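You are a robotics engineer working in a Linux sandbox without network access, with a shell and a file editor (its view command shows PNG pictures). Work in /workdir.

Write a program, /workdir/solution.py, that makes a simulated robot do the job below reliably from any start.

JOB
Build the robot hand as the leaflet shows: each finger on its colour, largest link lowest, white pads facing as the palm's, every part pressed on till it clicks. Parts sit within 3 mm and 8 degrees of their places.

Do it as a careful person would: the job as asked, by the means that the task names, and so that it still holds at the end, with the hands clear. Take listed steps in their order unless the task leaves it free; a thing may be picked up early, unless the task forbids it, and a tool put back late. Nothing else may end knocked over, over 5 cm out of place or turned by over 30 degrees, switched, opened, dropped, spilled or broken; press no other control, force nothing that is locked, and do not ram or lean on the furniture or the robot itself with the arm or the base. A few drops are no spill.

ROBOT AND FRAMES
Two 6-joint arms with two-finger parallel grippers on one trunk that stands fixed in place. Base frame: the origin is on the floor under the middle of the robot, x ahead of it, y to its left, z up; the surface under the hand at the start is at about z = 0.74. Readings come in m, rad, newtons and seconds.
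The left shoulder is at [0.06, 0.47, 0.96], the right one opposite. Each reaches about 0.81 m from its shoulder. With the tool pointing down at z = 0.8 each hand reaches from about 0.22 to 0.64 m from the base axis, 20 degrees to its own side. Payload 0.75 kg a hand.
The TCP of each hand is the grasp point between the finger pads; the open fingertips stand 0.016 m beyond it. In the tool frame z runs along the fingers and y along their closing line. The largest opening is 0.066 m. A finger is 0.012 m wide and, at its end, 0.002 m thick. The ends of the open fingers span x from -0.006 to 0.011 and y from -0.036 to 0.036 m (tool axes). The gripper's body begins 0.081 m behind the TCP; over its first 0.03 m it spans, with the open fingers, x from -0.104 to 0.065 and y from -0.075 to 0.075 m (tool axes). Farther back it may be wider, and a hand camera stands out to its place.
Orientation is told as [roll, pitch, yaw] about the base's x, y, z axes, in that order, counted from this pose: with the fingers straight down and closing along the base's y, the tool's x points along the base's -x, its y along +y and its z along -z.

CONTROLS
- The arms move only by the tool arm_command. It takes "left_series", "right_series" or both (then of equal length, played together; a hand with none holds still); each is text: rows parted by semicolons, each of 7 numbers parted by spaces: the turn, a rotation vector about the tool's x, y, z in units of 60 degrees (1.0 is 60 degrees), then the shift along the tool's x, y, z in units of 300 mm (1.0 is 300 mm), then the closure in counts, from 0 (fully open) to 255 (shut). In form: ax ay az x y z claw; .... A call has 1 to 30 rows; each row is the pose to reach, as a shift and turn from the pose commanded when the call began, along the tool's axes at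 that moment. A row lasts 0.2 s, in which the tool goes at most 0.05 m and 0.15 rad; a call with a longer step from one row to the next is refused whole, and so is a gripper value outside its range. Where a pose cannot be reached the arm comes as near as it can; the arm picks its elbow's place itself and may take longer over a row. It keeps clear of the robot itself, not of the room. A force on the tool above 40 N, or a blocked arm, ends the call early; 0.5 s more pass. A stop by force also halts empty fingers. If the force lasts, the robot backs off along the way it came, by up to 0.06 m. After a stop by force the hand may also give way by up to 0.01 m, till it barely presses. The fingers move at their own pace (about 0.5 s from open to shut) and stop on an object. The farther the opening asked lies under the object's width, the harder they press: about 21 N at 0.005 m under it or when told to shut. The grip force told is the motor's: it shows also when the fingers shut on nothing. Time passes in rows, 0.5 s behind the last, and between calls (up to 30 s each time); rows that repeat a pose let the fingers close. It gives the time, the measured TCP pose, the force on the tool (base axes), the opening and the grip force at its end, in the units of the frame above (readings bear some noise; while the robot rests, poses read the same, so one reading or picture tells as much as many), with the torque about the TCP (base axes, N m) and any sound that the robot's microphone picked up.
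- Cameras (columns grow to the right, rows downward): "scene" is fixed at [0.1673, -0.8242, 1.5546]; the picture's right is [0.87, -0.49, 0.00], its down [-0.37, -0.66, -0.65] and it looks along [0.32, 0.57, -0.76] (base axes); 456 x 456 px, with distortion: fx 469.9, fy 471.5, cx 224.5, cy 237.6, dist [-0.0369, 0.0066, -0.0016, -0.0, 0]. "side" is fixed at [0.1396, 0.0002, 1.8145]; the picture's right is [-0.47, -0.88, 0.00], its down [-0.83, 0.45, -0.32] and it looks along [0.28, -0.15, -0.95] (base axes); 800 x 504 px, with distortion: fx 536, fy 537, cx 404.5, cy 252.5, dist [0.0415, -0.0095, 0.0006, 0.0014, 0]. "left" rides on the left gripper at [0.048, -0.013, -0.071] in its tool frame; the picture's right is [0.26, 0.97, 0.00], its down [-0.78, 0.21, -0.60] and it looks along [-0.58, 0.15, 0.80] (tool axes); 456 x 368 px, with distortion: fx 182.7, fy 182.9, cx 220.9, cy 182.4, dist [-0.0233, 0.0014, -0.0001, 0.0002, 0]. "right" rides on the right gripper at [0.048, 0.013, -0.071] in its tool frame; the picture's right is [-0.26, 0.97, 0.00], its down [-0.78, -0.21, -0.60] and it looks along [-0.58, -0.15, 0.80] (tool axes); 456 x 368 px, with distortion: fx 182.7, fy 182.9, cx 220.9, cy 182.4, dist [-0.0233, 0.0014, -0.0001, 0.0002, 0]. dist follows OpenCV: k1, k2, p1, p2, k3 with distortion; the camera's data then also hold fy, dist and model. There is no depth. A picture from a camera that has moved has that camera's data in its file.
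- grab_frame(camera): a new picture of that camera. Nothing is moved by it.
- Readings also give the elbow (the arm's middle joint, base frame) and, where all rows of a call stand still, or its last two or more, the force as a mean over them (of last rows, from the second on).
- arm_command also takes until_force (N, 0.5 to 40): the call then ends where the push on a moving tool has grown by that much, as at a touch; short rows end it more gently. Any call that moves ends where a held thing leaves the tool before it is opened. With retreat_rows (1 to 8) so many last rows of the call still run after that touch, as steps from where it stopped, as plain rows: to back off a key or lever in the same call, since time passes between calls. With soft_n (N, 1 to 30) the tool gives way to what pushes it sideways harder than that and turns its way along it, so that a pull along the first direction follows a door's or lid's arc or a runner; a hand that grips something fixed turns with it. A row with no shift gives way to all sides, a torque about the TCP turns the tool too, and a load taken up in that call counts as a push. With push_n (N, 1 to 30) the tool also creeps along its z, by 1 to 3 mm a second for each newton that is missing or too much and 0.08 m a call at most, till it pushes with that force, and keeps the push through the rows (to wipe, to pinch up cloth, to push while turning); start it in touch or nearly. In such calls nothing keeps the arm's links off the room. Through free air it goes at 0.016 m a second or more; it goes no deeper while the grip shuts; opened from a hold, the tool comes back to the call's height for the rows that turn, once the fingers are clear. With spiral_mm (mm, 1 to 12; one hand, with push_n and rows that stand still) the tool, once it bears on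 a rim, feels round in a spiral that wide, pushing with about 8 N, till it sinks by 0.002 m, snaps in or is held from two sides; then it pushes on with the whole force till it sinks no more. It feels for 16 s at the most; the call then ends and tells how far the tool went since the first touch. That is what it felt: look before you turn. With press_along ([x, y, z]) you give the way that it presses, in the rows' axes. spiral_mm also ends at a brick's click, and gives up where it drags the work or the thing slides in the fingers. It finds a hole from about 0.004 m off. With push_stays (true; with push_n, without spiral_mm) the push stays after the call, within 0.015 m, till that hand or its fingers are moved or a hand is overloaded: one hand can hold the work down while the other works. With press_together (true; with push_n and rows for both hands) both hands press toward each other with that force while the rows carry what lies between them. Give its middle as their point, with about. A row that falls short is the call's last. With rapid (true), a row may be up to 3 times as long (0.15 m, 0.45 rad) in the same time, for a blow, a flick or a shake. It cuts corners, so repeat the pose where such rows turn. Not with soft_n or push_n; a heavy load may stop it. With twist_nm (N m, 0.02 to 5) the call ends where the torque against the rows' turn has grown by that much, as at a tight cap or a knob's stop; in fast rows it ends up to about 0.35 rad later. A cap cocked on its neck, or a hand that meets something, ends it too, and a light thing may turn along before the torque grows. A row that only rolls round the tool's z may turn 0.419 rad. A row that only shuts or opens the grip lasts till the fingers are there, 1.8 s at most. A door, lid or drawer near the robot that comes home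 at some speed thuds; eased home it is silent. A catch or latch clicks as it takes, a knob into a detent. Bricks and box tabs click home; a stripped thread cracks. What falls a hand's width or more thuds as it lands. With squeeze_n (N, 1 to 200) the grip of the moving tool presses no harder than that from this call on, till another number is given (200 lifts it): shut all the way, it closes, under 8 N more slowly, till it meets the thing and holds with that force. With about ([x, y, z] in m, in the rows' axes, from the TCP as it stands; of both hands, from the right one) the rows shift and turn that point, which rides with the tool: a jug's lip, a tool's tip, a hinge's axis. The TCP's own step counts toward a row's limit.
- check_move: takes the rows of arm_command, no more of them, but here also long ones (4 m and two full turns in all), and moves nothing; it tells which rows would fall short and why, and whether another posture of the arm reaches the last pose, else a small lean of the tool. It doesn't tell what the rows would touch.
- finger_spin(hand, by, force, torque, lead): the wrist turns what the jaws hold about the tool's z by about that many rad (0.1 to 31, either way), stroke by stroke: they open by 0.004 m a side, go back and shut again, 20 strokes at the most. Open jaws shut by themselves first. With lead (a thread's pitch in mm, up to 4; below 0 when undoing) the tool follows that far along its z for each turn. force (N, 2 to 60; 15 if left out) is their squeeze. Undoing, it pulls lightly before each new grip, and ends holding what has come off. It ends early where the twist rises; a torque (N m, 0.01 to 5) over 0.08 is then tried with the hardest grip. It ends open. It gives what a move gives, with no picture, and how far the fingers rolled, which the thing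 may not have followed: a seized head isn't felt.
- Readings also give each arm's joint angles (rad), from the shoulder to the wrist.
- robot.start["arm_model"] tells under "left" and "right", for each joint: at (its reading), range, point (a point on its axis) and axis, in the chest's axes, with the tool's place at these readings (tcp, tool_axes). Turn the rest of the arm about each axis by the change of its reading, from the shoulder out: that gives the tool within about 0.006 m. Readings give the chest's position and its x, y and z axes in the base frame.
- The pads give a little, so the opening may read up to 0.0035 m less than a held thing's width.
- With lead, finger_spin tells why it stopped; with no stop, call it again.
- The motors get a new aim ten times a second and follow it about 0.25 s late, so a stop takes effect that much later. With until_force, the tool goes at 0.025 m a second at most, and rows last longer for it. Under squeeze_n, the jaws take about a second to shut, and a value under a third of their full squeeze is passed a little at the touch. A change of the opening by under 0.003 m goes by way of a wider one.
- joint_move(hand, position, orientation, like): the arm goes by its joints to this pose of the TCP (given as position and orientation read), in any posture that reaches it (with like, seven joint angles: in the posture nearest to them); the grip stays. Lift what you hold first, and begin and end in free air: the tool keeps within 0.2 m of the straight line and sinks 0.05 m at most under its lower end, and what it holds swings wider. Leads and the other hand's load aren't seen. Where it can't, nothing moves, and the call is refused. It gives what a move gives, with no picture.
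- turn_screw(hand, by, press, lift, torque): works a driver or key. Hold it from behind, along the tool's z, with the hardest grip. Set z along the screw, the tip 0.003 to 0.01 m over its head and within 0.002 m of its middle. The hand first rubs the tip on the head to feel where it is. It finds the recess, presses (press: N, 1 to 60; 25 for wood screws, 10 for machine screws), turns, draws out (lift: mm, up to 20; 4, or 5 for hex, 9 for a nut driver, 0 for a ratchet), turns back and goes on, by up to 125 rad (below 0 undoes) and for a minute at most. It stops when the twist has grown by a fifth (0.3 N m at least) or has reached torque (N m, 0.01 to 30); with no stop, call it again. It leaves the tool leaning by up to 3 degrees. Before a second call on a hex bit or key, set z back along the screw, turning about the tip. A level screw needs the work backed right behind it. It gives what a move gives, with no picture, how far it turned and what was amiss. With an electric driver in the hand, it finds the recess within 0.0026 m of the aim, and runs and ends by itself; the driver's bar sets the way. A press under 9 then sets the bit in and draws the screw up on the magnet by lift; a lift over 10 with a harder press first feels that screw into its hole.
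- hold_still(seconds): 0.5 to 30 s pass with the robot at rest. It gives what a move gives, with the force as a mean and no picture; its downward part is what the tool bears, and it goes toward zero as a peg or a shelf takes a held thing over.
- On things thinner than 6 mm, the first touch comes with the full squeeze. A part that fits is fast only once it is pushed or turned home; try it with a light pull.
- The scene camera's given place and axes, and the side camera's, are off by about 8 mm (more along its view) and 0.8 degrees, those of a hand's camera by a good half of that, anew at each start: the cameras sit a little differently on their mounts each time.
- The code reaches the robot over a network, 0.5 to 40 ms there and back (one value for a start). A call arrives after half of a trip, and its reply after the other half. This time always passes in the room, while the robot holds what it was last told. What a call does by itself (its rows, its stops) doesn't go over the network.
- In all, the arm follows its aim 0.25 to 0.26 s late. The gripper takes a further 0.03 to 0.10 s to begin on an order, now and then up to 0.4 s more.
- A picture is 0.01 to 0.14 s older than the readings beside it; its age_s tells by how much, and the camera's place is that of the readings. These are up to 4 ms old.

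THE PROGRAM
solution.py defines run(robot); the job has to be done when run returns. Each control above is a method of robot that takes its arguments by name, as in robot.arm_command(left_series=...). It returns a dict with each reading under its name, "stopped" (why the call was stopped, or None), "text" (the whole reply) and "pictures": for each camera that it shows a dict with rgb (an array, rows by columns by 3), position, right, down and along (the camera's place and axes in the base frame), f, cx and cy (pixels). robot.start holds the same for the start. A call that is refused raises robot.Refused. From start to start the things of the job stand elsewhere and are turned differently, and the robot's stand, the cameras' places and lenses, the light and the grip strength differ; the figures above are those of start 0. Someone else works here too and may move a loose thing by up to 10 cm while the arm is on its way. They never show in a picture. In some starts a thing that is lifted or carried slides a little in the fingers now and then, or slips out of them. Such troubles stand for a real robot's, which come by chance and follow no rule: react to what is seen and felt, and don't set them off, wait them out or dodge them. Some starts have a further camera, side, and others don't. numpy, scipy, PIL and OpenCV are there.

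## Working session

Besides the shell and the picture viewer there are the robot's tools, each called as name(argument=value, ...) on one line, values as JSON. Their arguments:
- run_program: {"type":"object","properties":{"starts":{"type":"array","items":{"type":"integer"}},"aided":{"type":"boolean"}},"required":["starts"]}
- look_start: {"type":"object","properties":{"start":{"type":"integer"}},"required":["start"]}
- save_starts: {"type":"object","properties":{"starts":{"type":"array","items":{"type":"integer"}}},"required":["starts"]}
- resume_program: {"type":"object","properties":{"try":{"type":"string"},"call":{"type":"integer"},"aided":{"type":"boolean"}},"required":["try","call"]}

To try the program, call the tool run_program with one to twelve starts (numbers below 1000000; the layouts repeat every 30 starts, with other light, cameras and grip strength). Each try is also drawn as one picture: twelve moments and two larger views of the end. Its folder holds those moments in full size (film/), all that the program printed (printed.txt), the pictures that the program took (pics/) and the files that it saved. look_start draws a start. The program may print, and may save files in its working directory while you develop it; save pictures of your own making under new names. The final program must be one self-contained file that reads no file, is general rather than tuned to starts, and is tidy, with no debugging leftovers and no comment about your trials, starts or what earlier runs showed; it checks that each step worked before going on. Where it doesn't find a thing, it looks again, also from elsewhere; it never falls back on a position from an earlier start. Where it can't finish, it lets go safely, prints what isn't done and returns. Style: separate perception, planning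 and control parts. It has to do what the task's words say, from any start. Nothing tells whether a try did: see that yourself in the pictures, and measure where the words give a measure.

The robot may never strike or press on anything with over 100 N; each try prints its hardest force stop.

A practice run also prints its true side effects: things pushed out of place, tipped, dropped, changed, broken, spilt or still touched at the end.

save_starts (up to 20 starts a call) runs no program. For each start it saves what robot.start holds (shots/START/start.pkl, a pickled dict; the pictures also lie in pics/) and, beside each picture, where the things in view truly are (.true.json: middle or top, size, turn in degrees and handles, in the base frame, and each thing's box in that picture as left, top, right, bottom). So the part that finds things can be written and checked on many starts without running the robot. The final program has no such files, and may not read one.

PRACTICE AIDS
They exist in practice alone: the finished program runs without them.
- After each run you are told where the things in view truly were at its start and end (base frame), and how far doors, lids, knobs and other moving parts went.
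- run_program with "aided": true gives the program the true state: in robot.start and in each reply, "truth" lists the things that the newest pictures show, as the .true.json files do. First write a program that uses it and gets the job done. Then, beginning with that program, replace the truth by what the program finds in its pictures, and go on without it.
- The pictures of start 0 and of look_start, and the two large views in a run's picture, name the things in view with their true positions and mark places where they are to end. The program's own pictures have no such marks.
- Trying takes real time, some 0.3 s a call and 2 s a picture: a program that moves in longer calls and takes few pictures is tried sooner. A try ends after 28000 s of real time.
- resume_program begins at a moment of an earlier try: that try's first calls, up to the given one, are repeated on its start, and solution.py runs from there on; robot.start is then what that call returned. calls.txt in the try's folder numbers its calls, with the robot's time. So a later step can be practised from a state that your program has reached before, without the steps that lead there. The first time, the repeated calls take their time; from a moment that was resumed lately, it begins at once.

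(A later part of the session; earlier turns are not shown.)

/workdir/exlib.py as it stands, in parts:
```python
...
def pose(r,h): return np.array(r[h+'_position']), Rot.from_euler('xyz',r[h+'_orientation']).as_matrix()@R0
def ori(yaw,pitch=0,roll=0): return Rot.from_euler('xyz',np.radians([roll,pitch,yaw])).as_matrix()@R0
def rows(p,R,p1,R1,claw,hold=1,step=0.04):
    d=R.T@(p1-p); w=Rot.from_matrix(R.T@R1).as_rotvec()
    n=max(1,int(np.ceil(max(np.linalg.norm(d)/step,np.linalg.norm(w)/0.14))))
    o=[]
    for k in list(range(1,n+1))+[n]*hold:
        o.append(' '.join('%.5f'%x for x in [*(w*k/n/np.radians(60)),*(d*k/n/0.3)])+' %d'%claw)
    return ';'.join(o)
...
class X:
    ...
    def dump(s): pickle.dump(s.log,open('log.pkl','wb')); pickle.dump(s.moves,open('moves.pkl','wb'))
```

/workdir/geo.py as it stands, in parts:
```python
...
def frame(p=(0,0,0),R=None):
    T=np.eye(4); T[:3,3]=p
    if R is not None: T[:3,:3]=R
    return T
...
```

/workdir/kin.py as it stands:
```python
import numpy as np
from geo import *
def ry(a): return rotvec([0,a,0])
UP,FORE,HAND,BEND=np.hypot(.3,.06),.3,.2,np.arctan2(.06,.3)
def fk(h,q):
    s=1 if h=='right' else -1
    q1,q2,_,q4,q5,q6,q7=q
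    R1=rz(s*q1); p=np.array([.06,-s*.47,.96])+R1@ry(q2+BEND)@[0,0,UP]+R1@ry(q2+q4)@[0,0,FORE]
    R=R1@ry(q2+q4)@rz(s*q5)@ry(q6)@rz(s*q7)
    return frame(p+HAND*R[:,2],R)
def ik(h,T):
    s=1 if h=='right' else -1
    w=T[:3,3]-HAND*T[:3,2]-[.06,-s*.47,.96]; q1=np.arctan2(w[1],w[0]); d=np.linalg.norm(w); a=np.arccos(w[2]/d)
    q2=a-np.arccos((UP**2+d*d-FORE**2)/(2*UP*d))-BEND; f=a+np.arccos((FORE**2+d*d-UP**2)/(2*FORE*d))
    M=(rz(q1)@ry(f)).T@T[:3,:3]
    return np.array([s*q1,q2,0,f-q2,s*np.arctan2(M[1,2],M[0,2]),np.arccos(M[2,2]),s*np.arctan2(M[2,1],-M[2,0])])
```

View /workdir/v/a.png

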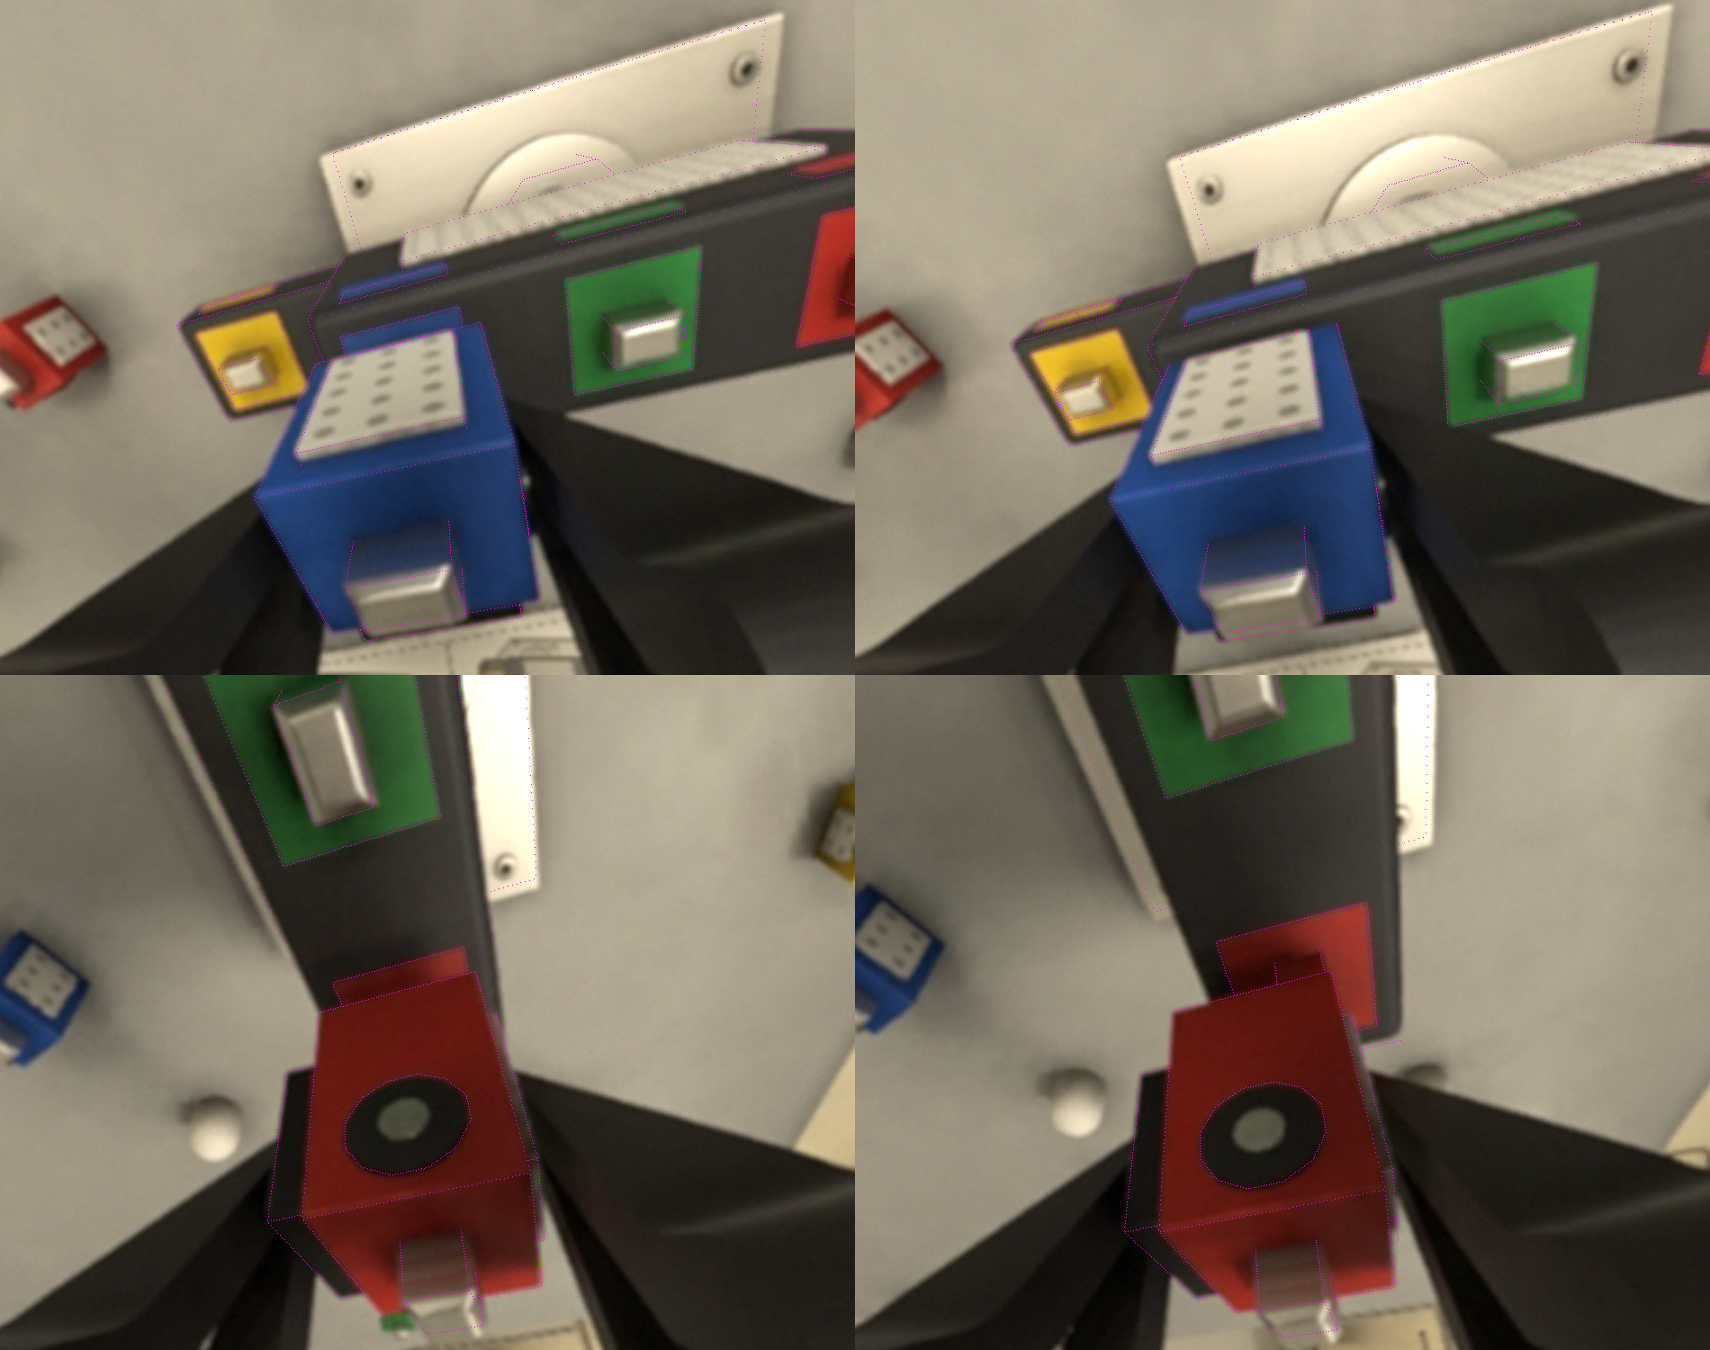

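```bash
cd /workdir && ls -la && cat mk.sh && cat exlib.py && cat geo.py
```

```text
total 128
drwxr-xr-x  8 agent agent  4096 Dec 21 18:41 .
drwxr-xr-x 22 root  root   4096 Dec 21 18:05 ..
-rw-r--r--  1 agent agent  2056 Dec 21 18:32 ba.py
-rw-r--r--  1 agent agent  2028 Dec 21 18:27 exlib.py
-rw-r--r--  1 agent agent  1063 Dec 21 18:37 fing.pkl
-rw-r--r--  1 agent agent 11294 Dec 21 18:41 geo.py
-rw-r--r--  1 agent agent   773 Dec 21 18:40 kin.py
-rw-r--r--  1 agent agent   103 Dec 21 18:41 mk.sh
drwxr-xr-x  2 agent agent  4096 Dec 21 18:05 pics
-rw-r--r--  1 agent agent  6180 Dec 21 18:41 proto.py
drwxr-xr-x  6 agent agent  4096 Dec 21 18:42 runs
drwxr-xr-x 32 agent agent  4096 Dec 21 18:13 shots
-rw-r--r--  1 agent agent 20329 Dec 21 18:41 solution.py
drwxr-xr-x  2 agent agent  4096 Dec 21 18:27 src
drwxr-xr-x  3 agent agent  4096 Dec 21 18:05 start0
-rw-r--r--  1 agent agent  1022 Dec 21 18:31 t1.py
-rw-r--r--  1 agent agent   670 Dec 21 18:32 t2.py
-rw-r--r--  1 agent agent   962 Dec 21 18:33 t3.py
-rw-r--r--  1 agent agent  1038 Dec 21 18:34 t4.py
-rw-r--r--  1 agent agent  2935 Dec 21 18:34 t5.py
-rw-r--r--  1 agent agent  3183 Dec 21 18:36 t6.py
-rw-r--r--  1 agent agent  1177 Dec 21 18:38 t7.py
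-rw-r--r--  1 agent agent   500 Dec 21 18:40 t8.py
-rw-r--r--  1 agent agent   745 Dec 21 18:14 tools.py
drwxr-xr-x  2 agent agent  4096 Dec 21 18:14 v
cat exlib.py geo.py kin.py proto.py | grep -v "^from geo" > solution.py; echo "JOBS=$1" >> solution.py
import numpy as np, time, pickle
from scipy.spatial.transform import Rotation as Rot
R0=np.diag([-1.,1,-1])
def pose(r,h): return np.array(r[h+'_position']), Rot.from_euler('xyz',r[h+'_orientation']).as_matrix()@R0
def ori(yaw,pitch=0,roll=0): return Rot.from_euler('xyz',np.radians([roll,pitch,yaw])).as_matrix()@R0
def rows(p,R,p1,R1,claw,hold=1,step=0.04):
    d=R.T@(p1-p); w=Rot.from_matrix(R.T@R1).as_rotvec()
    n=max(1,int(np.ceil(max(np.linalg.norm(d)/step,np.linalg.norm(w)/0.14))))
    o=[]
    for k in list(range(1,n+1))+[n]*hold:
        o.append(' '.join('%.5f'%x for x in [*(w*k/n/np.radians(60)),*(d*k/n/0.3)])+' %d'%claw)
    return ';'.join(o)
def extra(r):
    return [l for l in r['text'].split('\n') if not l.startswith(('left_','right_','chest','time_s','left joints','right joints'))]
class X:
    def __init__(s,robot):
        s.robot=robot; s.r=robot.start; s.log=[]; s.moves=[]
        s.cmd={h:pose(s.r,h) for h in('left','right')}; s.claw={'left':0,'right':0}
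    def go(s,h,p,R,claw=None,hold=1,step=0.04,**k):
        if claw is not None: s.claw[h]=claw
        r=s.robot.arm_command(**{h+'_series':rows(*s.cmd[h],np.array(p),R,s.claw[h],hold,step)},**k)
        s.cmd[h]=(np.array(p),R); s.r=r
        s.moves.append((h,np.array(p),R,hold,{k:v for k,v in r.items() if k not in('pictures','truth')}))
        e=pose(r,h)[0]-p; w=np.degrees(Rot.from_matrix(pose(r,h)[1]@R.T).as_rotvec())
        print('GO',h,np.round(p,3),r['time_s'],np.round(1000*e,1),np.round(w,1),r[h+'_ft_force'],r[h+'_finger_gap'],extra(r))
        if r['stopped'] or np.linalg.norm(e)>0.025 or np.linalg.norm(w)>4: s.cmd[h]=pose(r,h); print('RESET')
        return r
    def pic(s,c,tag=''):
        r=s.robot.grab_frame(camera=c)
        s.log.append(dict(cam=c,tag=tag,pic=r['pictures'][c],truth=r.get('truth'),read={k:v for k,v in s.r.items() if k not in('pictures','truth','text')}))
        return r['pictures'][c]
    def dump(s): pickle.dump(s.log,open('log.pkl','wb')); pickle.dump(s.moves,open('moves.pkl','wb'))
import numpy as np, cv2
from scipy.spatial import ConvexHull
from scipy.spatial.transform import Rotation
NOTHING,RED,GREEN,BLUE,YELLOW,DARK,WHITE,METAL,JAW=range(9)
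COLOURS={'red':RED,'green':GREEN,'blue':BLUE,'yellow':YELLOW}
def frame(p=(0,0,0),R=None):
    T=np.eye(4); T[:3,3]=p
    if R is not None: T[:3,:3]=R
    return T
def rotvec(v): return Rotation.from_rotvec(v).as_matrix()
def rz(a): return rotvec([0,0,a])
def inv(T): return frame(-T[:3,:3].T@T[:3,3],T[:3,:3].T)
def apply(T,P): return np.asarray(P)@T[:3,:3].T+T[:3,3]
def box(x,y,z): return np.array([(a,b,c) for a in x for b in y for c in z],float)/1000
def ring(r,n): 
    a=(np.arange(n)+.5)*2*np.pi/n; r=r*2/(1+np.cos(np.pi/n)); return np.c_[r*np.cos(a),r*np.sin(a)]
def lathe(profile,n=12): return np.vstack([np.c_[ring(r,n),np.full(n,z)] for r,z in profile])/1000
class Shape:
    def __init__(s,solids):
        s.solids=solids; s.vid=[]
        planes,first,edges,sides,owner=[],[],[],[],[]
        for k,(pts,stuff) in enumerate(solids):
            hull=ConvexHull(pts)
            eq=hull.equations
            same=(eq[:,:3]@eq[:,:3].T>1-1e-7).argmax(1)
            keep,face=np.unique(same,return_inverse=True)
            first.append(len(planes))
            for i,tri in enumerate(hull.simplices):
                for j,other in enumerate(hull.neighbors[i]):
                    if face[i]<face[other]:
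                        edges.append(pts[np.delete(tri,j)]); s.vid.append(np.delete(tri,j)+sum(len(p) for p,_ in solids[:k])); sides.append((first[-1]+face[i],first[-1]+face[other])); owner.append(k)
            planes.extend(eq[keep])
        s.planes,s.first,s.edges,s.sides,s.owner=map(np.array,(planes,first,edges,sides,owner))
        s.stuff=np.array([m for _,m in solids])
        s.points=np.vstack([p for p,_ in solids])
        s.centre=(s.points.min(0)+s.points.max(0))/2; s.radius=np.linalg.norm(s.points-s.centre,axis=1).max()
    def cast(s,T,rays):
        depth=np.full(len(rays),np.inf); stuff=np.zeros(len(rays),int)
        c=apply(T,s.centre); near=np.nonzero((rays@c)**2>=(c@c-s.radius**2)*(rays*rays).sum(1))[0]
        if len(near):
            n=s.planes[:,:3]@T[:3,:3].T; d=s.planes[:,3]-n@T[:3,3]
            den=rays[near]@n.T; den[den==0]=1e-12; t=-d/den
            tin=np.maximum.reduceat(np.where(den<0,t,-np.inf),s.first,axis=1)
            tout=np.minimum.reduceat(np.where(den>0,t,np.inf),s.first,axis=1)
            tin[(tin>=tout)|(tin<=0)]=np.inf
            k=tin.argmin(1); depth[near]=tin.min(1); stuff[near]=np.where(np.isfinite(depth[near]),s.stuff[k],NOTHING)
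        return depth,stuff
def cast(bodies,rays):
    depth=np.full(len(rays),np.inf); stuff=np.zeros(len(rays),int)
    for shape,T in bodies:
        d,m=shape.cast(T,rays); n=d<depth; depth[n]=d[n]; stuff[n]=m[n]
    return depth,stuff
CHROMA=np.array([[1,-.5,-.5],[-.5,1,-.5],[-.5,-.5,1],[.5,.5,-1]],np.float32)
class View:
    def __init__(s,pic,gamma=1.0):
        s.T=frame(pic['position'],Rotation.from_matrix(np.c_[pic['right'],pic['down'],pic['along']]).as_matrix())
        s.f=np.array([pic['f'],pic.get('fy',pic['f'])]); s.c=np.array([pic['cx'],pic['cy']]); s.dist=np.array(pic.get('dist',np.zeros(5)),float)
        s.K=np.array([[s.f[0],0,s.c[0]],[0,s.f[1],s.c[1]],[0,0,1]])
        s.rgb=pic['rgb']; im=pic['rgb'].astype(np.float32)
        px=im[::3,::3].reshape(-1,3); px=px[(px.min(1)>45)&(px.max(1)<245)]
        s.im=(im/np.median(px/px.mean(1,keepdims=True),0)/np.median(px.mean(1))).astype(np.float32)**gamma
        s.signal=np.dstack([s.im.mean(2),s.im@CHROMA.T])
    def project(s,P):
        x,y=P[...,0]/P[...,2],P[...,1]/P[...,2]; k1,k2,p1,p2,k3=s.dist; r=x*x+y*y; g=1+r*(k1+r*(k2+r*k3))
        return np.stack([x*g+2*p1*x*y+p2*(r+2*x*x),y*g+p1*(r+2*y*y)+2*p2*x*y],-1)*s.f+s.c
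    def rays(s,uv):
        xy=cv2.undistortPoints(np.asarray(uv,float).reshape(-1,1,2),s.K,s.dist).reshape(-1,2)
        return np.c_[xy,np.ones(len(xy))]
    def sample(s,uv):
        u=uv.astype(np.float32); return np.dstack([cv2.remap(s.signal[...,i],u[...,0],u[...,1],cv2.INTER_CUBIC,borderMode=cv2.BORDER_REPLICATE) for i in range(5)])
def edge_points(view,shape,T,spacing=2.5):
    eye=inv(T)[:3,3]; front=shape.planes[:,:3]@eye+shape.planes[:,3]>0
    a,b=front[shape.sides].T; n=shape.planes[:,:3][shape.sides]
    sharp=(n[:,0]*n[:,1]).sum(1)<.3
    ids=np.nonzero((a!=b)|(a&b&sharp))[0]
    E=apply(T,shape.edges[ids]); ok=E[...,2].min(1)>.015; ids,E=ids[ok],E[ok]
    uv=view.project(E); cnt=np.clip(np.round(np.linalg.norm(uv[:,0]-uv[:,1],axis=1)/spacing),1,60).astype(int)
    e=np.repeat(np.arange(len(ids)),cnt); t=(np.arange(cnt.sum())-np.repeat(np.cumsum(cnt)-cnt,cnt)+.5)/cnt[e]
    return ids[e],t,E[e,0]+(E[e,1]-E[e,0])*t[:,None],E[e,1]-E[e,0]
def find_edges(view,bodies,others,reach):
    """returns body idx, edge id, t, P (camera), normal, offset, weight, kind"""
    got=[edge_points(view,s,T) for s,T in bodies]
    bi=np.concatenate([np.full(len(g[0]),i) for i,g in enumerate(got)]); ids,t,P,D=[np.concatenate(x) for x in zip(*got)]
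    uv=view.project(P); h,w=view.im.shape[:2]
    tan=view.project(P+D*1e-3)-uv; N=np.c_[-tan[:,1],tan[:,0]]/np.linalg.norm(tan,axis=1)[:,None].clip(1e-12)
    ok=(uv>4).all(1)&(uv<(w-5,h-5)).all(1)&(np.abs(P[:,:2]/P[:,2:]).max(1)<1.6)
    ok[ok]=cast(bodies+others,P[ok]/P[ok,2:])[0]>P[ok,2]-3e-4
    bi,ids,t,P,N,uv=[x[ok] for x in (bi,ids,t,P,N,uv)]
    if not len(P): return None
    probe=np.array([-2.4,-1.4,-.3,.3,1.4,2.4])
    m=cast(bodies+others,view.rays(uv[:,None]+N[:,None]*probe[:,None]))[1].reshape(-1,6)
    ca,cb=m[:,2],m[:,3]; cola,colb=(ca>=RED)&(ca<=YELLOW),(cb>=RED)&(cb<=YELLOW)
    chan=np.zeros(len(P),int); sign=np.zeros(len(P)); wt=np.zeros(len(P))
    free=~((m==METAL)|(m==JAW)).any(1)
    A=cola&(m[:,:3]==ca[:,None]).all(1)&(m[:,3:]!=ca[:,None]).all(1)&free
    B=colb&(m[:,3:]==cb[:,None]).all(1)&(m[:,:3]!=cb[:,None]).all(1)&free
    chan[A],sign[A],wt[A]=ca[A],-1,1; chan[B],sign[B],wt[B]=cb[B],1,1
    plain=(m[:,:3]==ca[:,None]).all(1)&(m[:,3:]==cb[:,None]).all(1)&free
    L=plain&~cola&~colb&(ca!=cb); wt[L]=.6; sign[L&(ca==DARK)]=1; sign[L&(cb==DARK)]=-1
    C=plain&cola&(ca==cb); wt[C]=.3; chan[C]=ca[C]
    ok=wt>0; bi,ids,t,P,N,uv,chan,sign,wt=[x[ok] for x in (bi,ids,t,P,N,uv,chan,sign,wt)]
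    if not len(P): return None
    s=np.arange(-reach-1.5,reach+1.51,.5); i=np.arange(len(P))
    T=np.c_[N[:,1],-N[:,0]]
    prof=sum(view.sample(uv[:,None]+N[:,None]*s[:,None]+T[:,None]*k)[i,:,chan] for k in (-.8,0,.8))/3
    g=prof[:,4:]+prof[:,3:-1]-prof[:,1:-3]-prof[:,:-4]; s=s[2:-2]
    g=np.where(sign[:,None]==0,np.abs(g),g*sign[:,None])
    peak=(g[:,1:-1]>=g[:,:-2])&(g[:,1:-1]>g[:,2:])
    k=(g[:,1:-1]*peak*np.exp(-.5*(s[1:-1]/reach)**2)).argmax(1)+1
    g0,g1,g2=g[i,k-1],g[i,k],g[i,k+1]
    off=s[k]+.25*np.clip((g0-g2)/np.minimum(g0-2*g1+g2,-1e-9),-1,1)
    wt=wt*peak[i,k-1]*np.clip((g1-.03)/.1,0,1)
    return dict(bi=bi,ids=ids,t=t,P=P,N=N,uv=uv,off=off,wt=wt,chan=chan,sign=sign,g=g1)
def jac(view,P,N,pivot):
    G=np.stack([((view.project(P+1e-6*e)-view.project(P))*N).sum(1)/1e-6 for e in np.eye(3)],1)
    return np.c_[G,np.cross(P-pivot,G)]
def refine(view,bodies,others=(),sig=(.01,.01,.01,.1,.1,.1),reaches=(8,6,4,3,2,2)):
    M=np.eye(4); pivot=apply(bodies[0][1],bodies[0][0].centre); x=np.zeros(6); prior=np.diag(1/np.square(sig))
    for reach in reaches:
        e=find_edges(view,[(s,M@T) for s,T in bodies],list(others),reach)
        if e is None: break
        J=jac(view,e['P'],e['N'],pivot+x[:3]); dx=np.zeros(6)
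        for sc in (reach/2,reach/3,reach/5,reach/5):
            w=e['wt']/(1+((e['off']-J@dx)/sc)**2)**2/sc**2/4
            dx=np.linalg.solve(J.T@(J*w[:,None])+prior,J.T@(w*e['off'])-prior@x)
        x=x+dx; M=frame(pivot+x[:3],rotvec(x[3:]))@frame(-pivot)
    if e is not None: e['res']=e['off']-J@dx; e['H']=J.T@(J*w[:,None])
    return M,e
def overlay(view,bodies,e=None,sc=4,roi=None,others=()):
    im=cv2.resize(view.rgb,None,fx=sc,fy=sc,interpolation=cv2.INTER_CUBIC)
    im=np.clip(im*1.3,0,255).astype(np.uint8); allu=[]
    for s,T in bodies:
        ids,t,P,D=edge_points(view,s,T,1.0)
        ok=cast(list(bodies)+list(others),P/P[:,2:])[0]>P[:,2]-3e-4
        uv=view.project(P[ok]); allu.append(uv)
        for u in uv:
            if np.abs(u).max()<2000: cv2.circle(im,tuple(np.round((u+.5)*sc-.5).astype(int)),0,(255,0,255),-1)
    if e is not None:
        for u,n,o,w in zip(e['uv'],e['N'],e['off'],e['wt']):
            if w>.1: cv2.circle(im,tuple(np.round((u+n*o+.5)*sc-.5).astype(int)),1,(0,255,255),-1)
    if roi:
        c=np.round(np.vstack(allu).mean(0)).astype(int)*sc; r=roi*sc
        im=cv2.copyMakeBorder(im,r,r,r,r,0); c=np.clip(c,0,(im.shape[1]-2*r,im.shape[0]-2*r)); im=im[c[1]:c[1]+2*r,c[0]:c[0]+2*r]
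    return im
def link(p,col,round_peg=False): return Shape(link_solids(p,col,round_peg))
def link_solids(p,col,round_peg=False):
    w,d,h=p['w']/2,p['d']/2,p['h']
    S=[(box((-w,w),(-d,d),(0,h)),col),(box((-p['pw']/2,p['pw']/2),(-d-p['pt'],-d+1),(p['p0'],p['p1'])),WHITE)]
    if 'mt' in p: S.append((box((-p['mw']/2,p['mw']/2),(d-1,d+p['mt']),(p['m0'],p['m1'])),DARK))
    S.append((lathe([(p['dr'],-w-.3),(p['dr'],w+.3)])[:,[2,0,1]]+(0,0,p['dz']/1000),DARK))
    S.append((lathe([(4.5,h-1),(4.5,h+8)],8) if round_peg else box((-7,7),(-4.5,4.5),(h-1,h+9)),METAL))
    return S
G={'knuckle':dict(w=34,d=30,h=48,pw=26,pt=1,p0=6,p1=42,mt=7,mw=28,m0=6,m1=42,dr=8,dz=36),
   'long link':dict(w=27,d=26,h=38,pw=18,pt=1,p0=6,p1=32,mt=6,mw=22,m0=6,m1=32,dr=7,dz=28),
   'short link':dict(w=23,d=22,h=28,pw=14,pt=1,p0=6,p1=22,dr=6,dz=18)}
def jaw_solids(gap,stuff=JAW):
    S=[]
    cuts=((16.5,(-1.8,8),0,1.7),(-30,(-18.5,17.2),4.5,22.1)),((-29,(-19,17.5),4,23),(-50,(-26,31),6,36),(-70,(-33,31),8,36))
    for sg in (-1,1):
        for cut,m in zip(cuts,(stuff,JAW)):
            S.append((np.array([(x,sg*(gap*500+y),z) for z,xs,*ys in cut for x in xs for y in ys])/1000,m))
    return S
G={'knuckle':dict(w=35,d=30,h=46,pw=24,pt=2,p0=6,p1=40,mt=7,mw=28.5,m0=11,m1=43,dr=9.3,dz=33),
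   'long link':dict(w=28,d=25,h=36,pw=17,pt=2,p0=7,p1=30,mt=7,mw=21.5,m0=11,m1=33,dr=7.7,dz=25),
   'short link':dict(w=24,d=22,h=25,pw=13,pt=2,p0=6,p1=19,dr=6.8,dz=14.5)}
def palm_solids(p,arg=None):
    d=p['d']/2; S=[(box((-p['w']/2,p['w']/2),(-d,d),(p['z0'],p['h'])),DARK),(box((p['w']/2-1,p['tx']),(-p['td']/2,p['td']/2),(p['tz0'],p['th'])),DARK),
       (box((-p['pw']/2,p['pw']/2),(-d-p['pt'],-d+1),(p['p0'],p['p1'])),WHITE),(box((-70,70),(-48,48),(0,4)),METAL),(lathe([(28,3),(28,p['z0']+1)],8),METAL)]
    for col,x,z,dd in ((RED,-p['pitch'],p['h'],d),(GREEN,0,p['h'],d),(BLUE,p['pitch'],p['h'],d),(YELLOW,p['ty'],p['th'],p['td']/2)):
        S.append((box((x-p['cw']/2,x+p['cw']/2),(-p['cd']/2,p['cd']/2),(z-1,z+.2)),col))
        S.append((box((x-p['sw']/2,x+p['sw']/2),(-dd-.2,-dd+1),(z-p['s0'],z-p['s1'])),col))
        S.append((box((x-7,x+7),(-4.5,4.5),(z-1,z+11)),METAL))
    return S
PALM=dict(w=144.2,d=39.7,z0=28.5,h=95,tx=126.4,td=36.1,tz0=32.2,th=52.5,pw=100.3,pt=2.5,p0=35.4,p1=73.4,pitch=52,ty=107.7,cw=28.4,cd=28.4,sw=26.4,s0=15.5,s1=5.7)
def tip_solids(p,arg=None):
    r,h=p['r'],p['h']; c=p['c']
    return [(lathe([(r,0)]+[(r*np.cos(a),h-c+c*np.sin(a)) for a in np.radians([0,22,45,66,84])],16),WHITE)]
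```

```bash
cd /workdir && cat kin.py && cat proto.py && cat tools.py && cat ba.py
```

```text
import numpy as np
from geo import *
def ry(a): return rotvec([0,a,0])
UP,FORE,HAND,BEND=np.hypot(.3,.06),.3,.2,np.arctan2(.06,.3)
def fk(h,q):
    s=1 if h=='right' else -1
    q1,q2,_,q4,q5,q6,q7=q
    R1=rz(s*q1); p=np.array([.06,-s*.47,.96])+R1@ry(q2+BEND)@[0,0,UP]+R1@ry(q2+q4)@[0,0,FORE]
    R=R1@ry(q2+q4)@rz(s*q5)@ry(q6)@rz(s*q7)
    return frame(p+HAND*R[:,2],R)
def ik(h,T):
    s=1 if h=='right' else -1
    w=T[:3,3]-HAND*T[:3,2]-[.06,-s*.47,.96]; q1=np.arctan2(w[1],w[0]); d=np.linalg.norm(w); a=np.arccos(w[2]/d)
    q2=a-np.arccos((UP**2+d*d-FORE**2)/(2*UP*d))-BEND; f=a+np.arccos((FORE**2+d*d-UP**2)/(2*FORE*d))
    M=(rz(q1)@ry(f)).T@T[:3,:3]
    return np.array([s*q1,q2,0,f-q2,s*np.arctan2(M[1,2],M[0,2]),np.arccos(M[2,2]),s*np.arctan2(M[2,1],-M[2,0])])
HE={h:frame([.048,s*.0127,-.0707],Rotation.from_matrix([[-s*.256,-.7758,-.5768],[.9667,-s*.2055,-s*.1527],[0,-.5966,.8025]]).as_matrix()) for h,s in (('left',-1),('right',1))}
def rv(R): return Rotation.from_matrix(R).as_rotvec()
def show(T): return str((1000*T[:3,3]).round(1))+str(np.degrees(rv(T[:3,:3])).round(1))
LOG=[]
class Arm:
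    def __init__(s,robot,h):
        s.robot,s.h,s.r=robot,h,robot.start; s.dR=np.eye(3); s.dp=np.zeros(3); s.claw=0; s.eye=HE[h]
    def calib(s):
        v=s.look(); sh=Shape(jaw_solids(s.gap(),DARK)); best=None
        for d in ((0,0,0),(4,0,0),(-4,0,0),(0,4,0),(0,-4,0)):
            T=inv(HE[s.h])@frame(np.array(d)/1000)
            M,e=refine(v,[(sh,T)],sig=(.005,.005,.005,.004,.004,.004),reaches=(12,12,8,6,4,3,2,2)); sc=(e['wt']*(np.abs(e['res'])<1)*e['g']).sum()
            if best is None or sc>best[0]: best=sc,M@T
        s.eye=inv(best[1]); print('eye',show(HE[s.h]@best[1]))
    def gap(s): return s.r[s.h+'_finger_gap']
    def pose(s):
        p,R=pose(s.r,s.h); return frame(p+s.dp,s.dR@R)
    def setpose(s,T):
        p,R=pose(s.r,s.h); s.dp=T[:3,3]-p; s.dR=T[:3,:3]@R.T
    def call(s,rows_,**k):
        s.r=s.robot.arm_command(**{s.h+'_series':rows_},**k); x=extra(s.r)
        if x or k: print('   ',s.r['time_s'],x,s.r[s.h+'_ft_force'],s.gap())
    def go(s,T,step=.04,hold=1,**k):
        p,R=pose(s.r,s.h); s.call(rows(p,R,T[:3,3]-s.dp,s.dR.T@T[:3,:3],s.claw,hold,step),**k)
    def travel(s,T):
        q0=ik(s.h,s.pose()); q1=ik(s.h,T); n=int(np.abs(q1-q0).max()/1.2)+1
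        for k in range(1,n+1): s.go(fk(s.h,q0+(q1-q0)*k/n),hold=0)
    def err(s,T): P=s.pose(); return frame(P[:3,3]-T[:3,3],P[:3,:3]@T[:3,:3].T)
    def settle(s,T,tol=.0008,n=6):
        out=[]
        for _ in range(n):
            s.go(T); E=s.err(T); out.append(show(E))
            if np.linalg.norm(E[:2,3])<tol and abs(E[2,3])<2*tol and np.linalg.norm(rv(E[:3,:3]))<.012: break
        print('  settle',' '.join(out))
    def grip(s,claw,**k): s.claw=claw; s.call(';'.join(['0 0 0 0 0 0 %d'%claw]*3),**k)
    def look(s,tag=''):
        r=s.robot.grab_frame(camera=s.h); s.truth=r.get('truth'); v=View(r['pictures'][s.h])
        LOG.append(dict(cam=s.h,tag=tag,pic=r['pictures'][s.h],truth=s.truth,eye=s.eye,pose=s.pose(),read={k:v for k,v in s.r.items() if k not in('pictures','truth','text')})); return v
    def jaws(s): return [(Shape(jaw_solids(s.gap())),inv(s.eye))]
    def up(s): return s.pose()[:3,:3].T@[0,0,1]
def fitpart(a,sh,W,col,tag):
    v=a.look(tag); C=a.pose()@a.eye; T=inv(C)@W
    if col!=WHITE: T=blobinit(v,sh,T,col)
    M,e=refine(v,[(sh,T)],a.jaws(),sig=(.01,.01,.01,.05,.05,.05),reaches=(12,10,8,6,4,3,2,2)); T=M@T
    a.setpose(W@inv(T)@inv(a.eye)); print(' part fit',show(frame(a.dp,a.dR)),np.median(np.abs(e['res'])).round(2),len(e['res']))
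    cv2.imwrite('o%03d.png'%len(LOG),overlay(v,[(sh,T)],e,3,70)[...,::-1])
def blobinit(v,s,T,col):
    m=((v.signal[...,col]>.12)&(v.signal[...,1:].argmax(2)==col-1)).astype(np.uint8); n,lab,st,ce=cv2.connectedComponentsWithStats(m)
    T=T.copy(); u=v.project(apply(T,s.centre)); k=1+np.argmin(np.linalg.norm(ce[1:]-u,axis=1)+1e3*(st[1:,4]<300))
    for _ in range(3):
        u=v.project(apply(T,s.centre)); g=np.mgrid[-70:70:2,-70:70:2].reshape(2,-1).T+u
        mm=s.cast(T,v.rays(g))[1]==col; c=apply(T,s.centre)
        T[:3,3]+=(v.rays(ce[k])[0]-v.rays(g[mm].mean(0))[0])*c[2]
    return T
def fitboth(a,sh,held,built,tag,wide=False):
    v=a.look(tag); C=a.pose()@a.eye; H=inv(a.eye)@held; B=[(s,inv(C)@W) for s,W in built]
    M,e=refine(v,[(sh,H)],a.jaws(),sig=(.004,.004,.004,.05,.05,.05),reaches=(8,6,4,3,2,2)); H=M@H
    M2,e2=refine(v,B,a.jaws()+[(sh,H)],sig=(.01,.01,.01,.04,.04,.04),reaches=(16,12,8,6,4,3,2,2) if wide else (6,4,3,2,2))
    a.setpose(C@inv(M2)@inv(a.eye)); held=a.eye@H
    print(' held',show(held@frame(R=R0)),np.median(np.abs(e['res'])).round(2),len(e['res']),'palm',show(frame(a.dp,a.dR)),np.median(np.abs(e2['res'])).round(2),len(e2['res']))
    cv2.imwrite('o%03d.png'%len(LOG),overlay(v,[(sh,H)]+[(s,M2@T) for s,T in B],None,3,others=a.jaws())[:750,200:1150,::-1])
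    return held
def lift(T,z): return frame((0,0,z))@T
def run(robot):
    l=Arm(robot,'left'); a=Arm(robot,'right'); l.go(frame([.3,.45,1.0],ori(0))); a.calib()
    truth={t['name']:t for t in robot.start['truth']}
    PW=frame([.4254,-.1536,.74],rz(-np.pi/2)); built=[(Shape(palm_solids(PALM)),PW)]
    for name,yaw,pitch,sock in JOBS:
        col,kind=name.split(' ',1); col=COLOURS[col]; t=truth[name]; g=G[kind]; sh=link(g,col,kind=='short link')
        W=frame([*t['centre'][:2],.74],rz(np.radians(t['yaw'])))@frame((0,-.0025 if 'mt' in g else .001,0))
        grasp=frame((0,0,g['h']*.00042),ori(yaw+90,pitch))@frame((-.003,0,-.0145))
        a.claw=0; a.go(frame(a.pose()[:3,3]*[1,1,0]+[0,0,.98],a.pose()[:3,:3])); a.travel(lift(W@grasp,.2)); a.go(lift(W@grasp,.06)); fitpart(a,sh,W,col,'hover')
        a.settle(lift(W@grasp,.03),.002); fitpart(a,sh,W,col,'hover'); a.settle(W@grasp)
        a.grip(255); print('gap',a.gap(),a.r['right_finger_force'])
        held=inv(a.pose())@W; print('expected held',show(held@frame(R=R0)))
        a.go(lift(a.pose(),.2)); S=PW@frame(np.array(sock)/1000)
        a.travel(frame((S@inv(held))[:3,3]*[1,1,0]+[0,0,.98],(S@inv(held))[:3,:3]))
        a.go(lift(S@inv(held),.04)); held=fitboth(a,sh,held,built,'over',True)
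        a.settle(lift(S@inv(held),.016)); held=fitboth(a,sh,held,built,'over')
        print('off',show(inv(S)@a.pose()@held))
        a.settle(lift(S@inv(held),.014)); held=fitboth(a,sh,held,built,'over')
        print('off',show(inv(S)@a.pose()@held))
        a.call(';'.join(['0 0 0 0 0 0 255']*5),push_n=20,spiral_mm=4,press_along=list(-a.up()))
        print('by reading',show(inv(S)@a.pose()@held)); held=fitboth(a,sh,held,built,'pressed'); print('off',show(inv(S)@a.pose()@held))
        a.grip(int(255*(1-(a.gap()+.012)/.066))); held=fitboth(a,sh,inv(a.pose())@S,built,'released'); print('off',show(inv(S)@a.pose()@held))
        a.go(lift(a.pose(),.05)); built.append((sh,S)); a.look('after'); print([t for t in a.truth if t['name']==name])
    pickle.dump(LOG,open('log.pkl','wb'))
import pickle, json, numpy as np, cv2
def load(s): return pickle.load(open(f'/workdir/shots/{s}/start.pkl','rb'))
def truth(s):
    out={}
    import glob
    best=[]
    for f in glob.glob(f'/workdir/shots/{s}/pics/*.true.json'):
        for t in json.load(open(f))['things']:
            out[(t['name'],tuple(t['centre']))]=t
    return list(out.values())
def save(p,rgb,sc=1):
    if sc!=1: rgb=cv2.resize(rgb,None,fx=sc,fy=sc,interpolation=cv2.INTER_CUBIC)
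    cv2.imwrite(p,rgb[...,::-1])
def sheet(ims,n):
    h=max(i.shape[0] for i in ims); w=max(i.shape[1] for i in ims)
    r=(len(ims)+n-1)//n
    o=np.zeros((r*h,n*w,3),np.uint8)
    for k,i in enumerate(ims): o[(k//n)*h:(k//n)*h+i.shape[0],(k%n)*w:(k%n)*w+i.shape[1]]=i
    return o
from geo import *; from tools import *
def ba(make,p,obs,fixed=(),iters=8,sigp=2.0,reaches=(5,4,3,3,2,2,2,2)):
    """obs: list of [view,T,others,arg]"""
    keys=[k for k in p if k not in fixed]; p=dict(p)
    for it in range(iters):
        H=np.eye(len(keys))/sigp**2; b=np.zeros(len(keys)); res=[]; cache={}
        for o in obs:
            v,T,others,arg=o[:4]
            if arg not in cache:
                s=Shape(make(p,arg)); cache[arg]=(s,np.array([np.vstack([q for q,_ in make({**p,k:p[k]+.01},arg)])-s.points for k in keys])/.01)
            s,dP=cache[arg]
            M,e=refine(v,[(s,T)],others,reaches=(reaches[it],)*2,sig=(.03,.03,.03,.2,.2,.2)); T=M@T; o[1]=T
            e=find_edges(v,[(s,T)],list(others),reaches[it])
            if e is None: continue
            J=jac(v,e['P'],e['N'],T[:3,3]); vid=np.array(s.vid)[e['ids']]
            d=dP[:,vid[:,0]]*(1-e['t'])[:,None]+dP[:,vid[:,1]]*e['t'][:,None]
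            Js=np.einsum('kni,ni->nk',d@T[:3,:3].T,J[:,:3])
            w=e['wt']/(1+(e['off']/(reaches[it]/4))**2)/.5**2/4
            A=J.T@(J*w[:,None])+1e-3*np.eye(6); B=J.T@(Js*w[:,None]); 
            H+=Js.T@(Js*w[:,None])-B.T@np.linalg.solve(A,B); b+=Js.T@(w*e['off'])-B.T@np.linalg.solve(A,J.T@(w*e['off']))
            res.append(np.median(np.abs(e['off'][e['wt']>.2])))
        d=np.linalg.solve(H,b)
        for k,x in zip(keys,d): p[k]+=x
    sd=np.sqrt(np.diag(np.linalg.inv(H)))
    print({k:(round(float(p[k]),2),round(float(s),2)) for k,s in zip(keys,sd)},'res',np.round(np.mean(res),3),np.round(np.max(res),2))
    return p
def blobinit(v,s,T,col):
    m=(v.signal[...,col]>.12).astype(np.uint8); n,lab,st,ce=cv2.connectedComponentsWithStats(m)
    T=T.copy(); u=v.project(apply(T,s.centre)); k=1+np.argmin(np.linalg.norm(ce[1:]-u,axis=1)+1e3*(st[1:,4]<300))
    for _ in range(3):
        u=v.project(apply(T,s.centre)); g=np.mgrid[-70:70:2,-70:70:2].reshape(2,-1).T+u
        mm=s.cast(T,v.rays(g))[1]==col; c=apply(T,s.centre)
        T[:3,3]+=(v.rays(ce[k])[0]-v.rays(g[mm].mean(0))[0])*c[2]
    return T
```

View /workdir/start0/pics/000_scene.png

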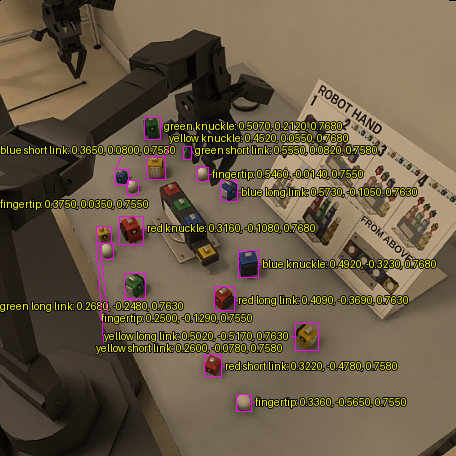

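```bash
cd /workdir && cat > e1.py <<'EOF'
def run(robot):
    h='right'; r=robot.start; p,R=pose(r,h); cmd=frame(p,R); log=[]
    def go(T,hold=1,tag=''):
        nonlocal cmd
        t0=time.time()
        r=robot.arm_command(right_series=rows(cmd[:3,3],cmd[:3,:3],T[:3,3],T[:3,:3],0,hold)); cmd=T
        log.append((tag,ik(h,T),ik(h,frame(*pose(r,h))),np.array(r['right_joint angles']),r['time_s'],r['right_ft_force'],time.time()-t0))
    def still(s):
        r=robot.hold_still(seconds=s); log.append(('still',ik(h,cmd),ik(h,frame(*pose(r,h))),np.array(r['right_joint angles']),r['time_s'],r['right_ft_force'],0))
    for T0 in (frame([.42,-.16,1.0],ori(0)),frame([.3,-.45,.92],ori(-50))):
        q0=ik(h,T0); m=np.array([1,1,0,1,1,1,1.])
        go(fk(h,q0-.06*m),tag='pre')
        go(T0,tag='at'); still(1); still(3)
        for d in (.004,.008,.004,0,-.004,-.008,-.012,-.016,-.02,-.026,-.032,-.04,-.05,-.045,-.04,-.035,-.03,-.025,-.02,-.01,0,.01):
            go(fk(h,q0+d*m),tag='s')
        still(1); still(5)
    pickle.dump(log,open('e1.pkl','wb'))
EOF
cat exlib.py geo.py kin.py e1.py | grep -v "^from geo" > solution.py
```

```text
(no output)
```

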